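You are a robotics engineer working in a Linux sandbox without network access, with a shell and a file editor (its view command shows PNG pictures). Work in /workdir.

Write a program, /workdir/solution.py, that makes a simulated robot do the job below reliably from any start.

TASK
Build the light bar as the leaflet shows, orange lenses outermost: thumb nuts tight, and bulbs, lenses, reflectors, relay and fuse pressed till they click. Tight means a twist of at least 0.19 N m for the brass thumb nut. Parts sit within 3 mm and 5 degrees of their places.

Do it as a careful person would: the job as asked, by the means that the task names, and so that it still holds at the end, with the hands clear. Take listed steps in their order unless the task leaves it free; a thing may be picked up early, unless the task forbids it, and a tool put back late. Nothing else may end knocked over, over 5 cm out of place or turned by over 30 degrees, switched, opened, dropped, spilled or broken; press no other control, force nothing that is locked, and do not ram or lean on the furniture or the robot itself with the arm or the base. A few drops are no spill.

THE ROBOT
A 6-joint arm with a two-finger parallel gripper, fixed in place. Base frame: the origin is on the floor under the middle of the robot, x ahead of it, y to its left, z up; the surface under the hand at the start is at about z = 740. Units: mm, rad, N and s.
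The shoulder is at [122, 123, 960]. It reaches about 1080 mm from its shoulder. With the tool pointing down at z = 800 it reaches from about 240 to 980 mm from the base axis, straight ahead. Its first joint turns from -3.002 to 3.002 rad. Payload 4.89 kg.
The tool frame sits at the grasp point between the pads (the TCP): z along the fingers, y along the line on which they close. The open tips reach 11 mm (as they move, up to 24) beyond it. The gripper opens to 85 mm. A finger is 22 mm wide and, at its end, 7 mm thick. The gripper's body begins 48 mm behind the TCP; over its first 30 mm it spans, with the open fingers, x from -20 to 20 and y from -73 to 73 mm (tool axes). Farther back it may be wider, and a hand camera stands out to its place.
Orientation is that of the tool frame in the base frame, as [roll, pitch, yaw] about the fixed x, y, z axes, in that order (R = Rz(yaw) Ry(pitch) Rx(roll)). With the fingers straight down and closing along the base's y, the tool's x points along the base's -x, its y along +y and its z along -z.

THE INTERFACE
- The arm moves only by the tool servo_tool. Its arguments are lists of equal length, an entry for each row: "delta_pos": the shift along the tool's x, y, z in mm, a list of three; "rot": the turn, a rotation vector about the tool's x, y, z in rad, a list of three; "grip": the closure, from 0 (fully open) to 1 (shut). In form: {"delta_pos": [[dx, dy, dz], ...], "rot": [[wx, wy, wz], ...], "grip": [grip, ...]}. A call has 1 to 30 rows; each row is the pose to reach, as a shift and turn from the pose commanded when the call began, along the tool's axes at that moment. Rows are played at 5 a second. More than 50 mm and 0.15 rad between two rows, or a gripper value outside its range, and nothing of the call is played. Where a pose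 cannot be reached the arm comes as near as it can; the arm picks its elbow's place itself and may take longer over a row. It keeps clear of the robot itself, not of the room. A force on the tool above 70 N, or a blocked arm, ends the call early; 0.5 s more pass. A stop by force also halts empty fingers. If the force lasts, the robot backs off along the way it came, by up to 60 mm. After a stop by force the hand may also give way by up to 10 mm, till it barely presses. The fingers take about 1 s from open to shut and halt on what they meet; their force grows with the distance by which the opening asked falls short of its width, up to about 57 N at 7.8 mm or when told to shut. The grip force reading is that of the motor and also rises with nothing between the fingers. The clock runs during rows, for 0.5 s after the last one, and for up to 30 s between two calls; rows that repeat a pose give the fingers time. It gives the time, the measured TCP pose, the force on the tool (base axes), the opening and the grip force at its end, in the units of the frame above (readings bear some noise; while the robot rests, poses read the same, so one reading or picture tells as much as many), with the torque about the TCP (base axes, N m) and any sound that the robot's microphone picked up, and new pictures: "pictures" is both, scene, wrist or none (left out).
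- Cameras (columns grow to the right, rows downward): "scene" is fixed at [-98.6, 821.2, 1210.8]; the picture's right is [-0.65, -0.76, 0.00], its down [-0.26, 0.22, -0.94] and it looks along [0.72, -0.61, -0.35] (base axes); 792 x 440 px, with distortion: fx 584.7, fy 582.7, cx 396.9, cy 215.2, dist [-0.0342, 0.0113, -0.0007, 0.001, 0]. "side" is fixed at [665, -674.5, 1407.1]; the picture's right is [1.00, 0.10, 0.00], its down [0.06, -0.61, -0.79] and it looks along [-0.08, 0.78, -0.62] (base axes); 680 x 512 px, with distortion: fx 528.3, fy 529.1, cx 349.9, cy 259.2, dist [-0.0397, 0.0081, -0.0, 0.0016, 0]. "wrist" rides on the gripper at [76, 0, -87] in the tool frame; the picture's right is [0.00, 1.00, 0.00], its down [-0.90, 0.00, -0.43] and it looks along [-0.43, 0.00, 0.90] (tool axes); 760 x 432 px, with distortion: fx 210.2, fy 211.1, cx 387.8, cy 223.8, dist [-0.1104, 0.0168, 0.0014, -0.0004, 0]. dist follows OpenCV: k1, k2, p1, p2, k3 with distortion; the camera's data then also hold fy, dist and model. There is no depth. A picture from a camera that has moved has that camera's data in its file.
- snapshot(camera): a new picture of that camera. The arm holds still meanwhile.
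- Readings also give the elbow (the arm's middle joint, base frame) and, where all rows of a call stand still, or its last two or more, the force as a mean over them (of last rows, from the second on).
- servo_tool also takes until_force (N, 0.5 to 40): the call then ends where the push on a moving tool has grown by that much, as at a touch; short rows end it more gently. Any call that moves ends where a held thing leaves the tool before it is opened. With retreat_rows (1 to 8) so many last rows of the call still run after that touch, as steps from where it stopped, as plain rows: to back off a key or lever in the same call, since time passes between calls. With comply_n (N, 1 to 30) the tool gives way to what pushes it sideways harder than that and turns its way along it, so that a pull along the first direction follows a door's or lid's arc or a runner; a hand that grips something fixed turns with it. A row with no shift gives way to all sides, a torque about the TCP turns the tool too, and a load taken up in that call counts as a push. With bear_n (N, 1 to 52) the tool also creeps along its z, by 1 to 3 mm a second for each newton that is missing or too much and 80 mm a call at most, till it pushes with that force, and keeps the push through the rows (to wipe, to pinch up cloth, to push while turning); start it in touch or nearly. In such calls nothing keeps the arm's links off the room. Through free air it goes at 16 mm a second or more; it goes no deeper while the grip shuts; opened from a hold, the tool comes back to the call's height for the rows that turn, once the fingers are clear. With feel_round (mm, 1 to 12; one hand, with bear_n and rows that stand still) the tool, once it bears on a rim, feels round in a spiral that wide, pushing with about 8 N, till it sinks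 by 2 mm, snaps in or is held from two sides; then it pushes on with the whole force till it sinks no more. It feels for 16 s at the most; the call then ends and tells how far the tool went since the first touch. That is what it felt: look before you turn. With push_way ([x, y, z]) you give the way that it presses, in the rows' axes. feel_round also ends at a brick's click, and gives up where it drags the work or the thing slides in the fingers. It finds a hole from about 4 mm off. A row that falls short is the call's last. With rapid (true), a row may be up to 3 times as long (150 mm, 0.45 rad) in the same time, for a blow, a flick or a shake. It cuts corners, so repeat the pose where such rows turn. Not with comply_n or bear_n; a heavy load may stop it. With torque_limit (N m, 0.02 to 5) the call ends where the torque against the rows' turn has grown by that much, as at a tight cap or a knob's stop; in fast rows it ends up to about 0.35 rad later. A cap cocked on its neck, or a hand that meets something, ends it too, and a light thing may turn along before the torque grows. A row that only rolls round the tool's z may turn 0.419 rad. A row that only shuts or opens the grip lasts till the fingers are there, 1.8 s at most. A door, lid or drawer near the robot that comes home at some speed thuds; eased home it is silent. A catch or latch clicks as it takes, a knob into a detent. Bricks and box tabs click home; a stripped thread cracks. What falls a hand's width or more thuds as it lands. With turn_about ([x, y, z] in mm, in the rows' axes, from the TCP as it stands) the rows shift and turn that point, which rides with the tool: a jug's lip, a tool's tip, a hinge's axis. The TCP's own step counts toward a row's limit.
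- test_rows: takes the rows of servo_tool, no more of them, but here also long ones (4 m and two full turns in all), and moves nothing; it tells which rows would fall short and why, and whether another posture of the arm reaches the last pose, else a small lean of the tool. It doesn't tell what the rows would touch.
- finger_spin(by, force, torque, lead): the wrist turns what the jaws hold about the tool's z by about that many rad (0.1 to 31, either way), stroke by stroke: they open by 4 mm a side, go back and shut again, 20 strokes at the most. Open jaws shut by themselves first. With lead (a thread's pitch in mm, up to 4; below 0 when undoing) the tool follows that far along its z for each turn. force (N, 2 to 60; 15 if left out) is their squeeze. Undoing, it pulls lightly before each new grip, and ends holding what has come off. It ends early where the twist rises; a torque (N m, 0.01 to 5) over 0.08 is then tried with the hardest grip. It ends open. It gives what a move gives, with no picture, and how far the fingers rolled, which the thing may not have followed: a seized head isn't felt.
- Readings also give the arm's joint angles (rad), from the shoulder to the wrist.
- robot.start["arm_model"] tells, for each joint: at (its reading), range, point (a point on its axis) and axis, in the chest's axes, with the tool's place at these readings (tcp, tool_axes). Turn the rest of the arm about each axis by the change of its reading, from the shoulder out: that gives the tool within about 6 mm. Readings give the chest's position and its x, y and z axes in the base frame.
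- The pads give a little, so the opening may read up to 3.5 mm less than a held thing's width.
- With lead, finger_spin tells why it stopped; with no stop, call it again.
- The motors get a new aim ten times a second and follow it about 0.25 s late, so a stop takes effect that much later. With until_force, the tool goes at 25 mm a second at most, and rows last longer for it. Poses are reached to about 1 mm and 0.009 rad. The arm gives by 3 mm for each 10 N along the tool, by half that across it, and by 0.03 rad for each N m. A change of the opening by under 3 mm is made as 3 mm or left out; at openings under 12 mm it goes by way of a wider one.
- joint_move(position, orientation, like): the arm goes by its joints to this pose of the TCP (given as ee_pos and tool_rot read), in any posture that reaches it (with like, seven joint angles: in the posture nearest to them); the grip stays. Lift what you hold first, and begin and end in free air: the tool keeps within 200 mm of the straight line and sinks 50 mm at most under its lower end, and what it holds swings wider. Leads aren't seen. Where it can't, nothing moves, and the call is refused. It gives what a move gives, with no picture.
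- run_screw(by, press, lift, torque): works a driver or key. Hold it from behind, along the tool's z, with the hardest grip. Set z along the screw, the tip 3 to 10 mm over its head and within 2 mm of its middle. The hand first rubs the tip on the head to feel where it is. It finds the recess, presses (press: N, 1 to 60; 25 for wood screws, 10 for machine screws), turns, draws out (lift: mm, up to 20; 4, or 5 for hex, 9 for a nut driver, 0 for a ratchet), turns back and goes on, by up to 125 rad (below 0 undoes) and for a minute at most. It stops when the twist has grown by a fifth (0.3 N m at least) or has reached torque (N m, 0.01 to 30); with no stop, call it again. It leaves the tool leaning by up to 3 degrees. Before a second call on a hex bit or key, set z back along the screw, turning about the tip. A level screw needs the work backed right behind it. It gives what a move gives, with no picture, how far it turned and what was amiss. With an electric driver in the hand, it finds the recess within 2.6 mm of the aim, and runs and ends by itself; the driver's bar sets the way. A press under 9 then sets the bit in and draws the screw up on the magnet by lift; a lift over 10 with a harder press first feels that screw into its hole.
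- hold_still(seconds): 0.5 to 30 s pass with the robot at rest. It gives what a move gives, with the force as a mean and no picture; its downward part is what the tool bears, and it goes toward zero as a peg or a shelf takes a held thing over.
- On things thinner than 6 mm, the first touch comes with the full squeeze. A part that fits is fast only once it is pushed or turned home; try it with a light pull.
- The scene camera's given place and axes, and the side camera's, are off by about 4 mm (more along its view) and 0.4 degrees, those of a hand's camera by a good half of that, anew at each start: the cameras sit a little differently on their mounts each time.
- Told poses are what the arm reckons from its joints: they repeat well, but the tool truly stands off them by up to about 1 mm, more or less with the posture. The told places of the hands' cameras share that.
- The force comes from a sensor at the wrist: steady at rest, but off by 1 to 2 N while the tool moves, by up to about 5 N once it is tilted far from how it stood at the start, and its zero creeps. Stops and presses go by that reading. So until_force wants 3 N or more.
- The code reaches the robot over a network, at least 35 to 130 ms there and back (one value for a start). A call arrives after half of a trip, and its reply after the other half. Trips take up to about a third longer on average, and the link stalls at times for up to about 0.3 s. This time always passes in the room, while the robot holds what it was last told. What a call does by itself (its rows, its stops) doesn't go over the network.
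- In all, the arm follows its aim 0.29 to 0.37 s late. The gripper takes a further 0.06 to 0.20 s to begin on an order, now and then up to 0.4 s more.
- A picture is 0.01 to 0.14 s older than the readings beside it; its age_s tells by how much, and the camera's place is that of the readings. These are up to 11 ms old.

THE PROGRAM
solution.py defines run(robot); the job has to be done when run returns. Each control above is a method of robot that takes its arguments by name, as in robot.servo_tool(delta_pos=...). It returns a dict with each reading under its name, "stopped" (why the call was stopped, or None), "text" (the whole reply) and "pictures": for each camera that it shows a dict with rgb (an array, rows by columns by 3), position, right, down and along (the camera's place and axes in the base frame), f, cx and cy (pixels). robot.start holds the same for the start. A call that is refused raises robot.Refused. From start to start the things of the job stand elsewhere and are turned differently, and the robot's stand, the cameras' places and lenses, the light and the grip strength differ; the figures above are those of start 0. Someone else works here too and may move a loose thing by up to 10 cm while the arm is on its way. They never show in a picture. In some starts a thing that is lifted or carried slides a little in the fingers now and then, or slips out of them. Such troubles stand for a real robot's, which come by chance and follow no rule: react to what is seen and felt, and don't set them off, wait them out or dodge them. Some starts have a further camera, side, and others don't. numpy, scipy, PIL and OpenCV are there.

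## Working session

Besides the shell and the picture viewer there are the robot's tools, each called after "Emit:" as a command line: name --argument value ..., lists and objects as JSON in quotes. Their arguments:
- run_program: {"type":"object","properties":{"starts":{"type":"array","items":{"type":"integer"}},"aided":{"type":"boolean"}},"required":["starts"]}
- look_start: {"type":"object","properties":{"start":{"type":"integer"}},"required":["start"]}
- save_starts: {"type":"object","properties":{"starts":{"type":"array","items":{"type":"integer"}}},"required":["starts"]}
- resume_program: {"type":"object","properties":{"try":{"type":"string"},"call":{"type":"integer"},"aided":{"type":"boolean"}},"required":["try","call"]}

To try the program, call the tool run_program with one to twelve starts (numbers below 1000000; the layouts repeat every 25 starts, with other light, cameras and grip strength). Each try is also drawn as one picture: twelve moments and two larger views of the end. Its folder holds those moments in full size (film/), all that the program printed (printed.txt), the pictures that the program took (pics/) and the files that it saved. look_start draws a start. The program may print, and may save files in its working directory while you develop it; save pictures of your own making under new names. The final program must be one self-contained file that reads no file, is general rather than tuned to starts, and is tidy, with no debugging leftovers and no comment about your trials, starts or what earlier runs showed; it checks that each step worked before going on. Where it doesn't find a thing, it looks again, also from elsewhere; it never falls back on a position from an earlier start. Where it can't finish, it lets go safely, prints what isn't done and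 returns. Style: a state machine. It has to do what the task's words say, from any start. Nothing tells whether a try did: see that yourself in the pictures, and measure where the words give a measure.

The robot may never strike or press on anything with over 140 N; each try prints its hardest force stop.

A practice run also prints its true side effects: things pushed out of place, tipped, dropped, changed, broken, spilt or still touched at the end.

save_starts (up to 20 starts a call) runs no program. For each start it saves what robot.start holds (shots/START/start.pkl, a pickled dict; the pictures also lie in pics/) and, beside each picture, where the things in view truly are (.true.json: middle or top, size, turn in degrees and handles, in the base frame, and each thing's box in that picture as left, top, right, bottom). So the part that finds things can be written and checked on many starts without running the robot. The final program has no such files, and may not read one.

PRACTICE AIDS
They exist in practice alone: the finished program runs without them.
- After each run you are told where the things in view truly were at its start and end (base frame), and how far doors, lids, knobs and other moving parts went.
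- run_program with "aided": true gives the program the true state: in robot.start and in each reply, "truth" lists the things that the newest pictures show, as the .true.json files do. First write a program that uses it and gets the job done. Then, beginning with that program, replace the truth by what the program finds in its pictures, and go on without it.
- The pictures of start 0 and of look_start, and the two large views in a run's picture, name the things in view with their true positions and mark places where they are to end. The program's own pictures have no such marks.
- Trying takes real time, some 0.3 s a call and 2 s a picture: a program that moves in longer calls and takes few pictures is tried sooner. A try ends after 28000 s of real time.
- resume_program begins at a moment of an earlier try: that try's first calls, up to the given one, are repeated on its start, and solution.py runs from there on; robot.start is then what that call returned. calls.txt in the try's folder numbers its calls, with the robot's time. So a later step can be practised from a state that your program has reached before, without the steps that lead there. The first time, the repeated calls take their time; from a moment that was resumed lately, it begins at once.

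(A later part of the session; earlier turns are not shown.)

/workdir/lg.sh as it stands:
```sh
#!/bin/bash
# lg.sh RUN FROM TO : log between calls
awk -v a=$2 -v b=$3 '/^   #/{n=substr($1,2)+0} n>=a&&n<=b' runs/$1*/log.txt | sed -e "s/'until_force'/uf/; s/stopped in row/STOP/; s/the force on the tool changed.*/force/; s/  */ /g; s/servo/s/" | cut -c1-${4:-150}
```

```bash
cd /workdir && for r in 024_start60 024_start58 031_start53 031_start65 031_start69 031_start85; do echo "== $r"; grep "heard" runs/$r/log.txt | grep -B1 -A1 pop | sed 's/  */ /g' | cut -c1-190; done; grep -l "heard: .*pop" runs/*/log.txt | wc -l; ls runs | wc -l
```

```text
== 024_start60
 #454 t1014 servo6 {'bear_n': 25} [799.2, 148.0, 798.2] F[-8.0, 4.8, 24.1] Mz0.03 w48.1 g45.9 heard: snap
 #479 t1055 servo5 {'until_force': 5.0} [736.2, 454.0, 790.0] F[0.0, -0.2, 1.3] Mz0.01 w0.0 g38.3 stopped in row 5: the force on the tool changed by as much a heard: pop
 #480 t1057 servo8 {'bear_n': 30} [736.5, 454.2, 789.4] F[-7.9, -3.9, 29.5] Mz0.01 w0.0 g37.6 heard: snap
== 024_start58
 #400 t966 servo6 {'bear_n': 25} [676.8, 378.0, 796.7] F[-8.3, 1.1, 25.1] Mz0.11 w14.1 g58.6 heard: snap
 #417 t1003 servo6 {'bear_n': 25} [503.2, 556.7, 796.9] F[-5.0, -4.3, 25.6] Mz0.01 w48.0 g57.2 heard: pop
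 #418 t1005 servo7 {'bear_n': 40} [502.9, 555.9, 796.2] F[-6.1, -6.7, 39.4] Mz0.04 w48.0 g57.6 heard: snap
== 031_start53
 #497 t1203 servo7 {'bear_n': 40} [780.8, 374.0, 796.2] F[-8.1, -5.8, 38.2] Mz0.13 w48.1 g56.1 heard: snap
 #513 t1239 servo4 {'until_force': 4} [827.4, 42.5, 803.4] F[0.3, -0.9, -0.4] Mz0.02 w48.1 g55.2 stopped in row 4: the force on the tool changed by as much a heard: pop
 #514 t1241 servo7 {'until_force': 40} [827.0, 42.7, 838.1] F[-0.1, -0.5, 0.2] Mz0.02 w48.1 g55.3 heard: snap
== 031_start65
 #393 t956 servo6 {'bear_n': 25} [686.7, 398.3, 797.7] F[-2.6, -7.4, 25.4] Mz-0.31 w13.5 g46.2 heard: snap
 #422 t1035 servo7 {'until_force': 4} [691.9, 116.1, 799.0] F[3.1, -3.1, -0.1] Mz-0.46 w13.5 g46.7 stopped in row 7: the force on the tool changed by as much a heard: pop
 #486 t1160 servo8 {'bear_n': 30} [690.6, 431.5, 814.4] F[-5.7, -5.3, 29.8] Mz-0.02 w0.0 g37.1 heard: snap
== 031_start69
 #530 t1283 servo6 {'bear_n': 25} [675.5, 38.4, 795.4] F[-5.5, 0.1, 25.7] Mz0.13 w48.0 g45.3 heard: snap
 #548 t1320 servo1 [612.5, 344.3, 778.0] F[0.1, 2.5, 6.0] Mz0.0 w43.6 g44.8 heard: pop
 #549 t1320 servo1 [612.5, 344.3, 778.1] F[0.4, 1.0, 1.5] Mz0.0 w43.6 g44.5 heard: snap
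== 031_start85
 #574 t1409 servo6 {'bear_n': 25} [721.9, 315.0, 789.7] F[-0.4, -3.8, 24.5] Mz0.31 w29.1 g55.3 heard: snap
 #576 t1411 servo1 [722.4, 314.9, 790.2] F[1.3, -3.1, 5.3] Mz0.32 w29.1 g55.0 heard: pop
 #577 t1412 servo1 [722.4, 315.0, 789.1] F[1.1, -2.7, 2.6] Mz0.26 w38.1 g0.2 heard: snap
12
74
```

```bash
cd /workdir && python sm.py 031_start69 340 420 | cut -c1-200; python sm.py 031_start52 300 360 | cut -c1-200; ./lg.sh 031_start69 355 372 150
```

```text
[523,351,747] z-0.0 L1.61 F6.7 (-37,52) +16 h1.3 h1.3 snap 
R outer bulb @355 r1943 [463,-72,747] z-0.0 L1.54 A2.5 (0,0) +9 !! the fingers met something on their way  
R outer bulb @360 r1974 [463,-72,747] z-0.0 L1.36 A2.5 (0,0) +9 !! the fingers met something on their way  
R outer bulb @366 r2020 [463,-72,747] z0.0 L1.50 A2.5 (0,0) +9 !! the fingers met something on their way  
R outer bulb @372 r2047 [463,-72,747] z0.0 L1.58 A2.5 (0,0) +9 !! the fingers met something on their way  
R outer bulb @378 r2073 [463,-72,747] z0.0 L1.37 A2.5 (0,0) +9 !! the fingers met something on their way  
R outer bulb @384 r2113 [463,-72,747] z0.0 L1.48 A2.5 (0,0) +9 !! the fingers met something on their way  
R outer bulb @390 r2141 [463,-72,747] z0.0 L1.37 A2.5 (0,0) +9 !! the fingers met something on their way  
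R outer bulb @396 r2168 [463,-72,747] z-0.0 L1.36 A2.5 (0,0) +9 h1.7 
R outer bulb @409 r2228 [524,350,747] z0.0 L1.71 F7.5 (-37,52) +16 h1.2 h0.9

L outer bulb @324 r2186 !! the arm has no clear way 
L outer bulb @324 r2186 !! the arm has no clear way 
L outer bulb @324 r2186 
L outer bulb @327 r2199 [525,651,756] z-0.0 L1.68 A3.1 (7,7) +9 h0.5 
L outer bulb @339 r2248 [524,354,747] z-0.0 L1.65 F6.8 (-37,52) +16 h1.6 h1.7 snap 
L inner bulb @359 r2358
 #355 t820 s3P [675.1, 338.5, 834.8] F[-0.8, -1.1, 0.1] Mz0.12 w22.4 g0.1 
 like bulb 0.58 d[ 0.56 0.35 -0.01] r[ 0.03 -0.07 0. ]
INSPECT right outer bulb @355 real1943
 #356 t825 s19P [565.6, -29.2, 837.3] F[0.5, 0.9, 0.8] Mz-0.04 w85.2 g0.0 
 #357 t826 s4P [490.6, -76.8, 837.0] F[0.7, 0.4, 0.8] Mz-0.01 w85.2 g0.0 
 #358 t828 s3P [544.1, -148.3, 837.3] F[0.6, 0.6, 0.4] Mz-0.03 w85.2 g0.0 
 part [463.18 -72.08 746.51] z[ 0.03 1. -0. ] 1.54 move 2.5 final=False skew 0 lean 0,0 w27.6 open37 tip[-5.9 0. 13.8]
PICK right outer bulb @358 real1963
 #359 t837 s5P [463.5, -72.6, 836.2] F[0.5, 0.7, -0.1] Mz-0.01 w36.8 g0.1 
 like bulb 1.03 d[-0.79 -0.01 -0. ] r[ 0. 0. -0.]
 #360 t841 s16 {uf: 5.0} [463.0, -72.3, 770.0] F[0.2, 1.1, 1.1] Mz0.01 w36.8 g0.1 STOP 16: force
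!! right outer bulb: the fingers met something on their way down
RECOVER right outer bulb @360 real1974
INSPECT right outer bulb @360 real1974
 #361 t843 s4 [462.4, -72.2, 836.2] F[0.5, 0.8, -0.3] Mz-0.01 w36.8 g0.1 
 #362 t845 s7P [573.1, -83.3, 838.3] F[0.0, 0.3, 1.0] Mz0.0 w84.8 g0.0 
 #363 t846 s3P [484.9, -90.0, 838.1] F[0.7, 0.1, 0.6] Mz-0.02 w84.8 g0.1 
 #364 t848 s3P [497.7, -178.4, 838.5] F[0.2, 0.2, 0.5] Mz-0.01 w84.8 g0.0 
 part [463.36 -72.07 746.68] z[ 0.02 1. -0. ] 1.36 move 2.5 final=False skew 0 lean 0,0 w27.6 open37 tip[-5.9 0. 13.8]
PICK right outer bulb @364 real2003
 #365 t866 s7P [463.4, -71.9, 836.3] F[0.0, 0.6, 0.1] Mz0.0 w36.0 g0.1 
 like bulb 1.20 d[-1.14 -0.24 -0. ] r[ 0. -0. -0.]
 #366 t870 s16 {uf: 5.0} [462.5, -72.1, 769.5] F[0.2, 1.3, 0.8] Mz0.0 w36.0 g0.0 STOP 16: force
!! right outer bulb: the fingers met something on their way down
RECOVER right outer bulb @366 real2020
INSPECT right outer bulb @366 real2020
 #367 t872 s4 [461.9, -72.1, 836.7] F[0.5, 1.0, 0.1] Mz-0.01 w36.0 g0.1 
 #368 t873 s5P [532.1, 15.3, 838.7] F[0.8, 0.5, 0.5] Mz0.0 w85.2 g0.0 
 #369 t875 s4P [489.5, -63.1, 838.7] F[0.8, 1.3, 0.2] Mz-0.06 w85.2 g0.1 
 #370 t876 s3P [571.0, -99.7, 838.3] F[1.0, 0.8, 0.4] Mz-0.03 w85.2 g0.1 
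 part [463.02 -71.9 746.66] z[0.03 1. 0. ] 1.50 move 2.5 final=False skew 0 lean 0,0 w27.6 open37 tip[-5.9 0. 13.8]
PICK right outer bulb @370 real2037
 #371 t885 s5P [463.1, -72.0, 836.0] F[0.1, 1.0, 0.2] Mz0.0 w36.4 g0.0 
 like bulb 1.09 d[-1.06 -0.32 -0. ] r[ 0. 0. -0.]
 #372 t889 s16 {uf: 5.0} [462.0, -72.0, 769.4] F[0.1, 0.9, 1.1] Mz0.0 w36.4 g0.1 STOP 16: force
!! right outer bulb: the fingers met something on their way down
RECOVER right outer bulb @372 real2047
INSPECT right outer bulb @372 real2047
```

```bash
cd /workdir && cat src/65_plan.py
```

```text
# ---------------------------------------------------------------- planning grips

def hand_corners(opening):
    """Outermost points of the fingers, the gripper's body and the camera, in the tool frame."""
    half, tip = opening / 2, finger_tip(opening)
    ledges = [(11, half, tip), (11, half + 8, tip), (14, half + 31, tip - 46),
              (20, max(half + 31, 66), -60), (36, 36, -75)]
    return np.array([(a * x, b * y, z) for x, y, z in ledges for a in (-1, 1) for b in (-1, 1)]
                    + [(x, y, z) for x, z in ((98, -75), (108, -100)) for y in (-24, 24)])


def hand_skin(opening):
    """Points spread over the faces between those corners."""
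    pairs = hand_corners(opening).reshape(-1, 2, 3)
    rungs = np.linspace(pairs[:, 0], pairs[:, 1], 9, axis=1)
    return np.vstack([np.linspace(rungs[:-4], rungs[2:-2], 4).reshape(-1, 3), *rungs[-2:]])


def drawn_back(tool):
    """Where the fingers set out for a grip: straight over it, or back along them if one is lower than the other."""
    return shift(25 * Z) @ tool if abs(tool[2, 1]) < 0.07 else tool @ shift(-25 * Z)


def headroom(points, opening):
    """How far the hand can advance along its z before it meets any of the points (in the tool frame)."""
    x, y, z = np.abs(points[:, 0]), np.abs(points[:, 1]), points[:, 2]
    out, tip = y - opening / 2, finger_tip(opening)
    front = np.select(
        [(x < 11.3) & (out > -0.3) & (out < 8), (x < 15) & (out > 0) & (out < 33), (x < 21) & (out < 20),
         (x < 21) & (y < max(opening / 2 + 33, 68)),
         (np.hypot(x, y) < 46) | (np.abs(points[:, 0] - 70) < 40) & (y < 26)],
        [tip, tip - 17 - 1.1 * np.maximum(out - 8, 0), tip - 38, -45, -72], -1000)
    return (z - front).min(initial=1000)


@dataclass
class Move:
    """Takes a part, seen in `pose`, with the tool at `grip` in its frame, and brings it to `target`."""
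    cost: float
    pose: np.ndarray = None
    grip: np.ndarray = None
    width: float = 0.0
    opening: float = 0.0
    target: np.ndarray = None
    final: bool = False
    skew: float = 0.0
    drag: np.ndarray = None  # how far the open fingers draw the part along to give it the skew


class Planner:
    SAFE_HEIGHT = 72  # above the table, for the lowest point of the hand and of what it holds
    RELEASE = 9  # how much wider than a part the fingers open to let it go

    def __init__(self, kinematics, bench):
        self.kinematics, self.bench = kinematics, bench

    def outward(self, point):
        return unit((point - self.kinematics.origin) * [1, 1, 0])

    def raised(self, pose, load=NOTHING):
        """The pose, lifted till the hand and the load's points (in the tool frame) are at the safe height."""
        lowest = apply(pose, np.vstack([hand_corners(0), hand_corners(85), load]))[:, 2].min()
        cloth = self.bench.cloth[norm(self.bench.cloth[:, :2] - pose[:2, 3]) < 75, 2]
        return shift(Z * max(max([self.bench.level + self.SAFE_HEIGHT, *cloth]) - lowest, 0)) @ pose

    def path(self, start, end, load):
        """Rows that take the arm by its joints from one posture to another, high enough; None if it is barred."""
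        ends = [self.kinematics.chain(posture)[0][2, 3] for posture in (start, end)]
        for count in itertools.accumulate(itertools.repeat(1), lambda count, _: int(1.15 * count) + 1):
            poses = []
            for share in np.linspace(0, 1, count + 1):
                pose = self.kinematics.chain(start + (end - start) * share)[0]
                pose[2, 3] = max(pose[2, 3], ends[0] + (ends[1] - ends[0]) * share)
                poses.append(self.raised(pose, load))
            if all(rows_between(a, b) == 1 for a, b in zip(poses, poses[1:])) or count > 150:
                postures = [self.kinematics.solve(pose) for pose in poses[1:-1]]
                return poses if all(posture is None or self.arm_is_clear(posture) for posture in postures) else None

    def low_path(self, start, end, part, load, opening):
        """Rows from over one pose to over another that keep the hand and the load's points (in the tool frame)
        just above all that they pass; None if the arm can't go that way."""
        postures = [self.kinematics.solve(pose) for pose in (start, end)]
        if any(posture is None for posture in postures):
            return None
        pads, points = Z * finger_tip(opening), np.vstack([hand_skin(opening), load])
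        margins, relief = 6 + 0.11 * norm(points - pads), self.bench.relief(part)
        for count in itertools.count(2):
            poses = [self.kinematics.chain(posture)[0] for posture in np.linspace(*postures, count)]
            places = np.linspace(apply(start, pads), apply(end, pads), count)
            poses = [shift(place - apply(pose, pads)) @ pose for pose, place in zip(poses, places)]
            if all(rows_between(a, b, 18) == 1 for a, b in zip(poses, poses[1:])):
                break
        heights = [(relief(apply(pose, points)) + margins - points @ pose[2, :3]).max() for pose in poses]
        heights = ndimage.maximum_filter1d([start[2, 3], *heights, end[2, 3]], 3)[1:-1]
        for pose, height in zip(poses, heights):
            pose[2, 3] = height
        postures = [self.kinematics.solve(pose) for pose in poses]
        return poses if all(posture is not None and self.arm_is_clear(posture) for posture in postures) else None

    def viewpoint(self, eye, way, lean):
        """A pose that has the camera at or near `eye`, facing a level `way`, with the fingers leaning that way."""
        for back, more, higher in sorted(itertools.product(range(0, 300, 20), (0, -0.2, 0.2, -0.4), (0, 40, 100)),
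                                         key=lambda change: change[0] + 150 * abs(change[1]) + change[2]):
            pose = turn(Z, heading(way)) @ turn(Y, -lean - more) @ DOWN @ shift(-Mount.STATED[:3, 3])
            pose = self.raised(shift(eye - back * self.outward(eye) + higher * Z) @ pose)
            if self.effort(pose) < np.inf:
                return pose
        return None

    def close_ups(self, point, height, swivel=0.0):
        way = turn(Z, swivel)[:3, :3] @ self.outward(point)
        eyes = [point + height * (Z - back * way + side * np.cross(Z, way))
                for back, side in ((0.1, 0.6), (0.75, 0), (0.1, -0.6))]
        return [self.viewpoint(eye, way, 22 * DEG) for eye in eyes]

    def arm_is_clear(self, posture):
        pose, joints = self.kinematics.chain(posture)
        links = np.vstack([np.linspace(a, b, 5) for a, b in zip(joints, [*joints[1:], apply(pose, -130 * Z)])])
        if links[:, 2].min() < self.bench.level + 62 or joints[:, 2].min() < self.bench.level + 85:
            return False
        if not self.bench.leaflet:
            return True
        hand = apply(pose, hand_corners(60))
        offset = np.abs(apply(inverse(self.bench.leaflet.pose), np.vstack([links, hand])) - LEAFLET.middle)
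        gaps = norm(np.maximum(offset - np.ptp(LEAFLET.corners, axis=0) / 2, 0))
        return gaps[:len(links)].min() > 75 and gaps[len(links):].min() > 10

    def effort(self, pose):
        """How awkward a pose of the tool is; infinite where the arm can't take it."""
        lean = angle_between(pose[:3, 2], -Z)
        posture = self.kinematics.solve(pose) if lean < 63 * DEG else None
        if posture is None or not self.arm_is_clear(posture):
            return np.inf
        strain = 0.02 * posture[5] ** 2 + 0.15 / posture[2] + 0.2 / np.sin(posture[4]) - 0.2
        return lean ** 2 + 3 * max(lean - 0.85, 0) + strain

    def room(self, pose, opening, obstacles):
        """How far the hand can advance from the pose and still keep off the floor and the obstacles."""
        corners = apply(pose, hand_corners(opening))
        above = corners[:, 2] - self.bench.floor(corners) - np.where(np.arange(len(corners)) < 8, 1.0, 4.0)
        return min(above.min() / -pose[2, 2], headroom(apply(inverse(pose), obstacles), opening) - 0.8)

    def admits(self, tool, width, part):
        """Whether the hand can stand at this pose with the part in its fingers."""
        return self.effort(tool) < np.inf and self.room(tool, width, self.bench.obstacles(part)) > -1

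    def options(self, poses, grip, bias=0.0):
        """The part's poses that a grip reaches, easiest first. `bias` counts against its top pointing outward."""
        efforts = [(self.effort(pose @ grip) + bias * (1 + pose[:3, 2] @ self.outward(pose[:3, 3])), k)
                   for k, pose in enumerate(poses) if pose[2, :3] @ grip[:3, 2] < -0.45]
        return [(effort, poses[k]) for effort, k in sorted(efforts) if effort < np.inf]

    def best_move(self, part, targets, final, skew=0.0):
        """The cheapest way to bring the part to one of the target poses in one grip, if there is any.
        With `skew`, the fingers first turn it by that much where it lies."""
        kind, best, by_axis = KINDS[part.model], Move(12.0), final and part.model is NUT
        obstacles, reach = self.bench.obstacles(part), 135 + part.model.radius
        far = np.sign(part.pose[:3, 0] @ self.outward(part.middle))
        pivot = 45 * far if part.model in PLATES and abs(skew) < 10 * DEG else 0
        turning = about(part.middle + pivot * part.pose[:3, 0], turn(Z, skew))
        part = Thing(part.model, turning @ part.pose)
        here = np.vstack([obstacles[norm(obstacles - part.middle) < reach], part.cloud[::3]])
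        there = obstacles[norm(obstacles - targets[0][:3, 3]) < reach]
        choices, poses = [], twins(part.model, part.pose, False)
        for grip, width, face in kind.grips:
            picks = self.options(poses, grip) if not by_axis or grip[2, 2] < -0.999 else []
            places = self.options(targets, grip, 0 if final else 0.5) if picks else []
            if places and not (skew and part.model in PLATES and far * grip[0, 3] > -40):
                choices.append((picks[0][0] + places[0][0], grip, width, face, picks, places))
        for least, centred, width, face, picks, places in sorted(choices, key=lambda choice: choice[0]):
            for slide in (0,) if by_axis else (0, -3, 3, -6, 6, -9, 9, -13, 13):
                grip, lever = centred @ shift(slide, 0, -finger_tip(width)), abs(slide) + abs(centred[0, 3])
                band = face[np.abs(face[:, 0] - slide) < 11] - (slide, 0)
                if not len(band):
                    continue
                deepest = centred[2, 3] - NUT_HOLD if by_axis else min(band[:, 1].min() + 20, band[:, 1].max() + 3)
                bound = least + hold_cost(band, deepest, lever)
                starts = [(effort + 2 / spare, pose, width + 2 * spare,
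                           min(self.room(pose @ grip, width + gap, here) for gap in (2, spare, 2 * spare)))
                          for effort, pose in picks if bound + effort - picks[0][0] + 0.25 < best.cost
                          for spare in np.array([8, 4.5, 2.2]) + 16 * abs(skew)]
                starts = [start for start in starts if start[3] > band[:, 1].min() + 2.5]
                ends = [(effort, target, min(self.room(target @ grip, width + gap, there) for gap in (0, self.RELEASE)))
                        for effort, target in places if starts and bound + effort - places[0][0] < best.cost]
                for start, end in itertools.product(frontier(starts), frontier(ends)):
                    depth = min(start[-1], end[-1], deepest)
                    pads = apply(start[1], centred[:3, 3])
                    move = Move(start[0] + end[0] + hold_cost(band, depth, lever), start[1], grip @ shift(Z * depth),
                                width, start[2], end[1], final, skew, pads - apply(inverse(turning), pads))
                    if move.cost < best.cost and self.can_lift(move, part.model):
                        best = move
        return best if best.pose is not None else None

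    def can_lift(self, move, model):
        load = apply(inverse(move.grip), model.corners)
        return all(self.effort(tool) < np.inf and self.effort(self.raised(drawn_back(tool), load)) < np.inf
                   for tool in (shift(-move.drag) @ move.pose @ move.grip, move.target @ move.grip))

    def to_seat(self, part, job, skew=0.0):
        targets = twins(part.model, shift(Z * job.kind.drop) @ self.bench.seat(job), True)
        return self.best_move(part, targets, True, skew)

    def next_move(self, part, job):
        """The thing to move and how: the part to its seat if one grip will do, else to a handier place,
        else a neighbour out of its way."""
        for skew in np.array([0, 5, -5, 9, -9, 12, -12, 16, -16, 22, -22]) * DEG:
            move = self.to_seat(part, job, skew) if not skew or part.model in PLATES else None
            move = move or self.aside(part, job, skew)
            if move:
                return part, move
        for other in sorted(self.bench.neighbours(part), key=lambda other: norm(other.middle - part.middle)):
            move = self.aside(other) if other in self.bench.loose else None
            if move:
                return other, move
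        return part, None

    def free_spots(self, part):
        """Level places between the boards with room round them, the handiest first."""
        corners = self.bench.board_corners()
        low, high = corners.min(0), corners.max(0)
        grid = np.mgrid[low[0]:high[0]:15, low[1]:high[1]:15].reshape(2, -1).T
        grid = grid[self.bench.within(grid, -35)]
        spots = np.column_stack([grid, self.bench.floor(np.insert(grid, 2, self.bench.level, axis=1))])
        space = cKDTree(self.bench.obstacles(part)[:, :2]).query(grid)[0] - min(part.model.radius, 45)
        reach = norm(grid - self.kinematics.origin[:2])
        costs = 60 / np.maximum(space + 10, 0.1) + np.abs(reach - 580) / 150 + norm(spots - part.middle) / 1000
        chosen = []
        for spot in spots[np.argsort(costs)][np.sort(costs) < 12]:
            if all(norm(spot - other) > 60 for other in chosen):
                chosen.append(spot)
        return chosen[:3]

    def aside(self, part, job=None, skew=0.0):
        """A move to a free place. With a job, it leaves the part so that it can then go to its seat,
        or failing that, a step nearer to that."""
        halfway, taken = None, cKDTree(self.bench.obstacles(part)[:, :2])
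        for spot in self.free_spots(part):
            for up in KINDS[part.model].rests:
                lying = swing(up, Z) @ shift(-part.model.middle)
                lying[2, 3] -= apply(lying, part.model.corners)[:, 2].min()
                targets = [shift(spot) @ turn(Z, yaw * DEG) @ lying @ turn(Z, spin)
                           for yaw in range(0, 360, 20) for spin in (0, np.pi)[:1 + (up[2] == 0)]]
                targets = [pose for pose in targets
                           if taken.query(apply(pose, part.model.cloud[::4])[:, :2])[0].min() > 4]
                for _ in range(4):
                    move = self.best_move(part, targets, False, skew) if targets else None
                    if not move:
                        break
                    if not job or self.leads_on(part, move.target, job):
                        return move
                    halfway = halfway or move
                    targets = [target for target in targets if not alike(part.model, target, move.target, 30 * DEG)]
            if halfway:
                break
        return halfway

    def leads_on(self, part, pose, job):
        actual, part.pose = part.pose, pose
        move, part.pose = self.to_seat(part, job), actual
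        return move is not None


def rows_between(pose, other, step=46.0):
    change = inverse(pose) @ other
    return int(max(norm(change[:3, 3]) / step, norm(rotvec(change)) / 0.138)) + 1


def twins(model, pose, all_round):
    """Poses in which the part looks the same; the first has its y level."""
    if model not in ROUND:
        return [pose, pose @ turn(Z, np.pi)][:1 + all_round]
    level = np.arctan2(pose[2, 1], pose[2, 0]) if abs(pose[2, 2]) < 0.999 else 0
    return [pose @ turn(Z, level + spin * DEG) for spin in range(0, 360 if all_round else 180, 15)]


def frontier(options):
    """Drops the options (cost first, room last) that a cheaper one with as much room makes needless."""
    kept = []
    for option in sorted(options, key=lambda option: option[0]):
        if not kept or option[-1] > kept[-1][-1] + 0.2:
            kept.append(option)
    return kept


def hold_cost(band, depth, lever):
    """How insecure a hold is, from the points of the gripped face that lie in line with the pads."""
    held = band[band[:, 1] < depth]
    bite = np.minimum(depth - held[:, 1], 11 - np.abs(held[:, 0])).max(initial=0)
    if bite < 2.5:
        return np.inf
    return 5 / bite + (5 + norm(held.mean(0)) / 4) / (norm(held.std(0)) + 0.1) + lever / 40
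```

```bash
cd /workdir && cat src/60_scene.py; ls runs/031_start69/pics | sed -n '1,3p'; ls runs/031_start69/pics | grep -E "^(357|358|359)_"
```

```text
# ---------------------------------------------------------------- what is known of the bench

class Bench:
    def __init__(self):
        self.bar, self.leaflet, self.boards, self.cloth = None, None, [], NOTHING
        self.loose, self.fitted = [], []

    @property
    def level(self):
        return self.bar.pose[2, 3] if self.bar else TABLE_Z

    def things(self, without=None):
        known = [self.bar, *self.boards, *self.fitted, *self.loose]
        return [thing for thing in known if thing and thing is not without]

    def neighbours(self, thing):
        return [other for other in self.things(thing)
                if norm(other.middle - thing.middle) < other.model.radius + thing.model.radius + 40]

    def seat(self, job):
        return (job.host.part if job.host else self.bar).pose @ shift(job.spot)

    def move_bar(self, pose):
        for thing in self.fitted:
            thing.pose = pose @ inverse(self.bar.pose) @ thing.pose
        self.bar.pose = pose

    def floor(self, points):
        """The height of the table, a board or the bar's plate under each point."""
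        heights = np.full(len(points), self.level)
        for thing, top in [(board, BOARD_TOP) for board in self.boards] + [(self.bar, BAR_TOP)]:
            heights[thing.spans(points, 2)] = self.level + top
        return heights

    def obstacles(self, without=None):
        """Points on all that stands above the floor, grown sideways by as much as its place is uncertain."""
        clouds = [self.cloth, self.leaflet.cloud if self.leaflet else NOTHING]
        for thing in self.things(without):
            model, margin = thing.model, 1.2 if thing in self.loose else 0.5
            skin = apply(thing.pose, model.skin) + model.normals @ thing.pose[:3, :3].T * [margin, margin, 0]
            clouds += [skin[skin[:, 2] > self.floor(skin) + 1], apply(thing.pose, model.points)]
        return np.vstack(clouds)

    def relief(self, without):
        """A function that tells the greatest height at or next to each of some points."""
        obstacles, low, heights = self.obstacles(without), self.bar.middle[:2] - 1000, np.zeros((500, 500))

        def cells(points):
            return tuple(np.clip((points[:, :2] - low) / 4, 0, 499).astype(int).T)

        np.maximum.at(heights, cells(obstacles), obstacles[:, 2])
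        heights = ndimage.maximum_filter(heights, 5)
        return lambda points: np.maximum(heights[cells(points)], self.floor(points))

    def board_corners(self, scale=1.0):
        return np.vstack([apply(board.pose, scale * board.model.corners) for board in self.boards])

    def within(self, points, margin):
        """Which points lie between or on the boards, or no farther out than the margin."""
        outline = cv2.convexHull(np.float32(self.board_corners()[:, :2]))
        return np.array([cv2.pointPolygonTest(outline, point[:2].tolist(), True) > -margin for point in points])

    def may_hold_part(self, point):
        beside, _, before = apply(inverse(self.leaflet.pose), point)
        return self.within([point], 260)[0] and (before > 4 or abs(beside) > LEAFLET.corners[:, 0].max() + 4)

    def support(self, point):
        """The height of the floor under a point, or of the plates that are fitted there."""
        plates = [thing for thing in self.fitted if thing.model in PLATES and thing.spans(point)]
        return self.floor(point[None])[0] + sum(thickness(plate.model) for plate in plates)

    def buries(self, thing):
        return all(thing.middle[2] < self.support(thing.middle + 6 * way) for way in (X, Y, -X, -Y))

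    def covers(self, thing):
        return any(other.spans(thing.middle) and other.pose[2, 3] > thing.pose[2, 3] for other in self.things(thing))

    def settle(self, thing):
        """Levels a thing that seems to lie all but flat on the floor, the more readily if it has nothing to lean on."""
        up = max([*np.eye(3), *-np.eye(3)], key=lambda axis: thing.pose[2, :3] @ axis)
        if thing.model in ROUND and up[2] == 0:
            up = unit(thing.pose[2, :3] * [1, 1, 0])
        level = about(thing.middle, swing(thing.pose[:3, :3] @ up, Z)) @ thing.pose
        cloud = apply(level, thing.model.cloud)
        gap = cloud[:, 2].min() - self.floor(thing.middle[None])[0]
        alone = cKDTree(self.obstacles(thing)).query(cloud)[0].min() > 2
        slack = 3.0 if alone else 1.2
        if angle_between(thing.pose[:3, :3] @ up, Z) < slack / thing.model.radius and abs(gap) < slack:
            thing.pose = shift(-0.7 * gap * Z) @ level

    def drop(self, thing):
        """Takes it that a thing has fallen straight down."""
        thing.pose = shift(Z * (self.support(thing.middle) - thing.cloud[:, 2].min())) @ thing.pose

    def shows_in_place(self, thing, views):
        """Whether the views show the thing where it is taken to be."""
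        seen = Thing(thing.model, thing.pose)
        seen.likeness = likeness(seen, views, self.neighbours(thing), leeway(1, 1, 0.3, 0.01, 0.01, 0.02))
        near = norm(seen.middle - thing.middle) < 2.8 and alike(thing.model, seen.pose, thing.pose, 5 * DEG)
        return near and seen.likeness > 0.3

    def review(self, views, centre, radius):
        """Brings the loose things round a point up to date from new views."""
        for thing in sorted(self.loose, key=lambda thing: -norm(thing.middle - centre)):
            near, distance = nearest(views, thing.middle), norm(thing.middle - centre)
            if distance < radius + thing.model.radius and len(near) > 1:
                others = self.neighbours(thing)
                seen = recognise(thing, near, others)
                if seen and not self.buries(seen):
                    thing.model, thing.pose, thing.likeness = seen.model, seen.pose, seen.likeness
                    self.settle(thing)
                elif distance < 1 or sum(visible(thing.middle[None], view, others) for view in near) > 1:
                    self.loose.remove(thing)
        for thing in discover(views, self.things(),
                              lambda point: norm(point - centre) < radius + 80 and self.may_hold_part(point)):
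            if self.may_hold_part(thing.middle) and not self.buries(thing):
                self.settle(thing)
                self.loose.append(thing)

    def add_plate(self, model, guesses, views):
        """Adds the plate that fits best near any of the guessed poses, and tells whether there is a new one."""
        found = []
        for pose in guesses:
            plate = confirm_plate(model, pose, nearest(views, pose[:3, 3], 5), ())
            if plate and all(norm(plate.middle - other.middle) > 20 for other in self.things() if other.model is model):
                found.append(plate)
        self.loose += sorted(found, key=lambda plate: -plate.likeness)[:1]
        return bool(found)

    def find_plate_near(self, model, point, views):
        near = nearest(views, point)
        return len(near) > 1 and self.add_plate(model, rummage(model, point, near, self.things()), views)

    def find_plates(self, model, count, views):
        """Looks for gaskets or lamp backs till that many are known: lying flat at any likely height, or else tilted."""
        zone, hints = self.board_corners(1.7), []

        def missing():
            return sum(thing.model is model for thing in self.loose) < count

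        for height in (16.5, BOARD_TOP, 0) if model is GASKET else (BOARD_TOP, 0, 16.5):
            while missing():
                known = [thing for thing in self.things() if thing.model in PLATES]
                bottom = self.level + height
                guesses = sweep(model, shift(Z * bottom), bottom + thickness(model), views, zone, known, 3, 3)
                if not self.add_plate(model, guesses, views):
                    hints += guesses
                    break
        for hint in hints:
            if missing():
                self.find_plate_near(model, hint[:3, 3], views)

    def refit_boards(self, views):
        """Finds which board is which, and which way round it lies."""
        for k, board in enumerate(self.boards):
            board.pose[2, 3], near = self.level, nearest(views, board.middle, 6)
            choices = [Thing(model, board.pose @ turn(Z, yaw)) for model in BOARDS for yaw in (0, np.pi)]
            self.boards[k] = max(choices, key=lambda choice: likeness(choice, near, self.loose, SLIDING, (7, 5, 3, 2)))

    def find_cloth(self, views):
        low, high = self.bar.middle - (750, 750, 15), self.bar.middle + (750, 750, 90)
        grid = np.mgrid[tuple(slice(a, b, 9) for a, b in zip(low, high))].reshape(3, -1).T
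        green, shown = np.zeros((2, len(grid)))
        for view in views:
            inside = view.shows(grid)
            shown += inside
            green += inside & (view.lookup(grid, cv2.dilate(view.paints & BITS["green"], np.ones((7, 7)))) > 0)
        self.cloth = grid[(green > 1) & (green > 0.85 * shown)]


000_scene.json
000_scene.png
000_side.json
358_wrist.json
358_wrist.png
359_wrist.json
359_wrist.png
```

View /workdir/runs/031_start69/pics/359_wrist.png

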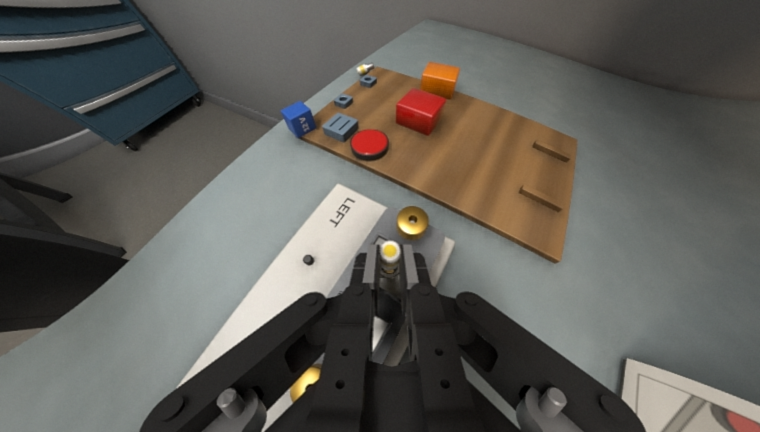

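```bash
cd /workdir && ./lg.sh 031_start52 318 326 170; ./lg.sh 031_start69 398 404 150; ./lg.sh 024_start60 470 486 150
```

```text
 #318 t837 s1 [692.6, 199.4, 799.0] F[0.7, -0.3, -1.0] Mz0.01 w33.7 g0.1 
 height 0.1
 #319 t838 s1 [692.6, 199.5, 799.0] F[0.5, -0.8, -0.9] Mz0.02 w33.7 g0.1 
 #320 t839 s1 [692.7, 199.5, 799.0] F[0.1, -0.7, 0.7] Mz0.13 w23.7 g55.0 
 #321 t841 s30 {'torque_limit': 0.3} [692.7, 199.5, 799.0] F[1.2, -0.6, -1.2] Mz-0.1 w23.7 g56.0 STOP 3: the torque grew by the amount asked; the c 
 #322 t842 s2 [692.7, 199.5, 798.9] F[0.3, -0.7, 0.4] Mz0.31 w23.7 g56.1 
CHECK right inner thumb nut @322 real2178
 #323 t843 s1 [692.7, 199.5, 798.9] F[0.7, -0.4, -0.7] Mz0.0 w32.6 g0.1 
 #324 t845 s3P [692.9, 199.9, 836.3] F[0.4, -0.8, -1.3] Mz-0.01 w32.6 g0.1 
 like thumb nut 1.10 d[ 0.07 -0.12 0.1 ] r[-0.15 -0.04 0. ]
INSPECT left outer bulb @324 real2186
!! left outer bulb: the arm has no clear way
RECOVER left outer bulb @324 real2186
INSPECT left outer bulb @324 real2186
!! left outer bulb: the arm has no clear way
RECOVER left outer bulb @324 real2186
INSPECT left outer bulb @324 real2186
 #325 t852 s27P [829.3, 585.8, 838.6] F[0.8, -0.4, 0.7] Mz0.06 w85.1 g0.0 
 #326 t858 s28P [761.2, 449.8, 838.7] F[0.7, -0.2, 0.9] Mz0.06 w85.1 g0.0 
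 #398 t976 s7P [573.4, -82.8, 838.3] F[-0.2, 0.3, 0.4] Mz0.01 w85.2 g0.1 
 #399 t978 s3P [484.3, -89.2, 838.1] F[0.4, 0.2, 1.0] Mz-0.01 w85.2 g0.1 
 #400 t979 s3P [498.0, -177.3, 838.0] F[0.1, 0.5, 0.5] Mz-0.01 w85.2 g0.0 
 part [463.31 -71.95 746.63] z[ 0.02 1. -0. ] 1.36 move 2.5 final=False skew 0 lean 0,0 w27.6 open37 tip[-5.9 0. 13.8]
PICK right outer bulb @400 real2195
 #401 t998 s7P [462.8, -71.7, 836.0] F[0.6, 1.0, -0.2] Mz0.0 w36.4 g0.1 
 like bulb 1.03 d[-0.34 -0.27 -0. ] r[-0. 0. 0.]
 #402 t1002 s16 {uf: 5.0} [463.3, -72.1, 764.7] F[0.4, 0.6, 0.3] Mz0.01 w36.4 g0.2 
 #403 t1003 s1 [463.3, -72.1, 764.8] F[0.1, 0.5, 0.8] Mz0.01 w28.0 g45.8 
SET_DOWN right outer bulb @403 real2213
 #404 t1005 s5 {uf: 40} [463.1, -71.8, 789.2] F[-0.1, 0.9, -0.3] Mz-0.01 w28.0 g45.7 
 #470 t1044 s6 {'bear_n': 25} [737.8, 454.5, 778.2] F[-3.2, -3.2, 24.1] Mz0.02 w43.9 g46.0 
 height 0.5
 seat [736.42 453.92 754.7 ]
PUSH left reflector @470 real2780
 #471 t1044 s1 [737.6, 454.6, 778.3] F[0.7, -0.8, 9.5] Mz0.02 w43.9 g46.5 
 #472 t1045 s1 [737.3, 454.3, 778.4] F[0.3, 0.2, 4.1] Mz0.02 w43.9 g46.6 
 #473 t1046 s1 [737.4, 454.3, 778.5] F[0.0, -0.6, 2.8] Mz0.01 w43.9 g45.7 
 #474 t1047 s1 [737.0, 454.1, 778.0] F[-0.2, -0.7, 0.4] Mz0.01 w52.8 g0.1 
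 #475 t1048 s3 [737.1, 454.2, 836.6] F[0.0, -0.4, -0.3] Mz-0.01 w52.8 g0.1 
 #476 t1050 s1 [736.4, 453.4, 836.8] F[-0.2, -0.3, -0.1] Mz0.0 w0.0 g35.7 
 #477 t1051 s1 [736.4, 453.4, 836.7] F[-0.1, -0.5, 0.0] Mz0.01 w0.0 g35.3 
 #478 t1053 s9 {uf: 5.0} [736.1, 453.9, 794.3] F[-0.2, -0.5, 0.0] Mz0.02 w0.0 g36.2 
 #479 t1055 s5 {uf: 5.0} [736.2, 454.0, 790.0] F[0.0, -0.2, 1.3] Mz0.01 w0.0 g38.3 STOP 5: force
 #480 t1057 s8 {'bear_n': 30} [736.5, 454.2, 789.4] F[-7.9, -3.9, 29.5] Mz0.01 w0.0 g37.6 heard: snap
 #481 t1058 s1 [736.6, 454.2, 789.8] F[-2.8, -1.6, 11.4] Mz0.01 w0.0 g37.9 
 #482 t1059 s1 [736.7, 454.3, 789.9] F[-1.0, -0.8, 5.1] Mz0.01 w0.0 g38.2 
 #483 t1060 s1 [736.7, 454.3, 790.0] F[0.3, 0.2, 1.7] Mz0.02 w0.0 g37.8 
CHECK left reflector @483 real2829
 #484 t1061 s4P [736.2, 454.1, 836.7] F[0.3, -0.3, -0.5] Mz-0.01 w0.0 g36.0 
 like reflector 1.16 d[0.74 0.19 0.1 ] r[ 0.06 -0.05 0.04]
INSPECT right reflector @484 real2832
 #485 t1065 s14P [811.2, -59.7, 841.0] F[-0.2, 0.2, -0.4] Mz-0.01 w85.3 g0.0 
 #486 t1066 s4P [732.5, -110.9, 839.1] F[0.4, -0.2, -0.2] Mz0.01 w85.3 g0.1 
```

```bash
cd /workdir && ./lg.sh 031_start57 547 555 140; ./lg.sh 031_start56 560 569 140; ./lg.sh 031_start57 604 615 140
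```

```text
 #547 t1259 s1 [757.0, 338.3, 795.9] F[2.0, 3.1, 0.5] Mz0.09 w48.1 g50.6 
INSERT left orange lens @547 real3391
 height 0.4
 #548 t1260 s1 {uf: 4} [756.6, 338.4, 795.9] F[-6.9, 0.0, 2.5] Mz-0.1 w48.1 g49.8 STOP 1: force
 #549 t1262 s6 {'bear_n': 3} [757.5, 338.3, 796.0] F[-3.0, 3.3, 2.6] Mz0.06 w48.1 g50.4 heard: pop
!! left orange lens: a fitted part has popped out
RECOVER left orange lens @549 real3406
SET_DOWN left orange lens @549 real3406
 #550 t1264 s8 {uf: 40} [757.5, 337.7, 833.5] F[0.1, 1.2, -0.3] Mz-0.05 w48.1 g49.4 
 #551 t1265 s2P [758.9, 336.7, 833.8] F[0.4, 1.0, 0.2] Mz-0.05 w48.1 g49.6 
 held 1.30 d[0.1 0.02 0.26] r[-0.04 0.89 0.07] at[758.9 336.89 820.8 ]
 #552 t1268 s8 {uf: 5.0} [757.9, 336.5, 800.6] F[0.4, 0.7, 1.1] Mz-0.05 w48.1 g50.0 STOP 8: force
 #553 t1269 s1 [758.8, 336.6, 800.6] F[0.8, 1.2, 0.7] Mz-0.03 w56.8 g0.0 
 #554 t1270 s3 [759.2, 336.5, 826.1] F[0.7, 1.1, 0.0] Mz-0.03 w56.8 g0.1 
FIND_BAR left orange lens @554 real3433
 #555 t1271 s1 [758.8, 336.9, 836.7] F[0.2, 1.0, -0.1] Mz-0.04 w56.8 g0.1 
 #560 t1344 s22P {'bear_n': 52} [677.8, 533.3, 789.3] F[-7.6, -5.1, 51.8] Mz0.29 w47.9 g44.9 heard: pop
 held 0.98 d[-10.12 -0.16 0.49] r[ -0.01 -11.75 0.08] at[678.15 543.16 775.61]
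!! left orange lens: a fitted part has popped out
RECOVER left orange lens @560 real3786
 #561 t1345 s1 [677.8, 533.6, 789.5] F[2.2, 2.4, 17.7] Mz0.14 w47.9 g45.6 
 #562 t1346 s1 [677.6, 533.4, 790.5] F[4.9, 3.2, 8.0] Mz0.13 w47.9 g45.3 
 #563 t1347 s1 [677.6, 533.4, 790.6] F[5.1, 2.9, 5.2] Mz0.12 w47.9 g44.3 
 #564 t1348 s1 [677.6, 533.4, 790.7] F[6.3, 3.6, 1.2] Mz0.16 w47.9 g44.9 
SET_DOWN left orange lens @564 real3836
 #565 t1350 s8 {uf: 40} [676.6, 532.8, 828.2] F[0.1, 0.0, -0.7] Mz-0.02 w47.9 g44.7 
 #566 t1351 s2P [676.7, 532.7, 829.1] F[0.0, 0.1, -0.8] Mz-0.02 w47.9 g45.1 
 held 0.75 d[-3.02 0.17 -3.74] r[ 0.07 -9.96 -0.07] at[676.72 545.35 818.75]
 #567 t1354 s6 {uf: 5.0} [677.5, 528.9, 813.6] F[0.5, 0.9, 0.5] Mz0.04 w47.9 g44.6 STOP 6: force
 #568 t1355 s1 [677.6, 528.7, 813.6] F[0.2, 0.5, -0.4] Mz0.0 w56.8 g0.1 
 #569 t1356 s3 [677.8, 528.9, 838.3] F[0.1, 0.3, -0.3] Mz-0.01 w56.8 g0.1 
FIND_BAR left orange lens @569 real3858
 #604 t1352 s4P [866.8, 371.0, 849.6] F[-0.9, 1.8, 0.3] Mz-0.11 w85.1 g0.0 
 part [757.41 339.72 786.47] z[ 0.03 -0.09 1. ] 0.88 move 1.7 final=True skew 0 lean -5,0 w48.0 open64 tip[0. 0. 6.]
PICK left orange lens @604 real3688
 #605 t1356 s7P [757.6, 338.5, 836.9] F[0.8, 1.6, 0.5] Mz-0.01 w64.4 g0.1 
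 like orange lens 1.41 d[ 0.54 0.5 -0.02] r[-0.01 -0.01 0.02]
 #606 t1358 s9 {uf: 5.0} [759.0, 339.4, 799.6] F[0.3, 1.2, 0.7] Mz-0.01 w64.4 g0.0 
 #607 t1360 s1 [758.1, 339.3, 800.0] F[0.1, 1.0, 2.3] Mz0.03 w48.8 g50.0 
ALIGN left orange lens @607 real3700
 #608 t1362 s8 {uf: 40} [758.0, 336.8, 831.9] F[0.8, -5.0, -15.2] Mz0.59 w48.3 g48.3 
 #609 t1363 s2P [756.5, 338.4, 835.2] F[0.3, -3.8, -14.3] Mz0.23 w48.1 g48.3 
 held 1.23 d[-1.76 0.29 2.62] r[ 0.04 -9.13 -0.16] at[756.12 339.88 819.4 ]
 like bar 0.45 d[-1.82 -2.45 -0. ] r[ 0. 0. -1.01]
 like lamp back 0.01 d[0.11 0.11 0. ] r[ 0. 0. -0.01]
 #610 t1365 s6P {uf: 5.0} [757.2, 341.0, 825.7] F[0.3, 0.2, -11.6] Mz0.06 w48.1 g47.7 STOP 4: force
!! left orange lens: the part met something above its seat
RECOVER left orange lens @610 real3733
SET_DOWN left orange lens @610 real3733
 #611 t1366 s2 {uf: 40} [756.9, 339.6, 831.8] F[-0.6, -2.2, -14.2] Mz0.05 w48.1 g47.8 
 #612 t1367 s3P [758.4, 338.1, 834.7] F[0.6, -4.3, -10.9] Mz0.29 w48.1 g48.7 
 held 1.14 d[ 0.51 -0.03 -0.12] r[ 0.02 1.4 -0.1 ] at[757.79 339.84 819.09]
 #613 t1369 s6 {uf: 5.0} [758.9, 340.9, 824.0] F[0.3, 0.1, -11.5] Mz-0.11 w48.1 g48.3 STOP 5: force
 #614 t1371 s1 [759.0, 341.0, 824.3] F[0.5, 0.8, 0.1] Mz-0.03 w56.8 g0.0 
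 #615 t1372 s3 [758.2, 341.1, 848.7] F[0.4, 0.8, -0.2] Mz-0.03 w56.8 g0.2 
INSPECT left orange lens @615 real3768
```

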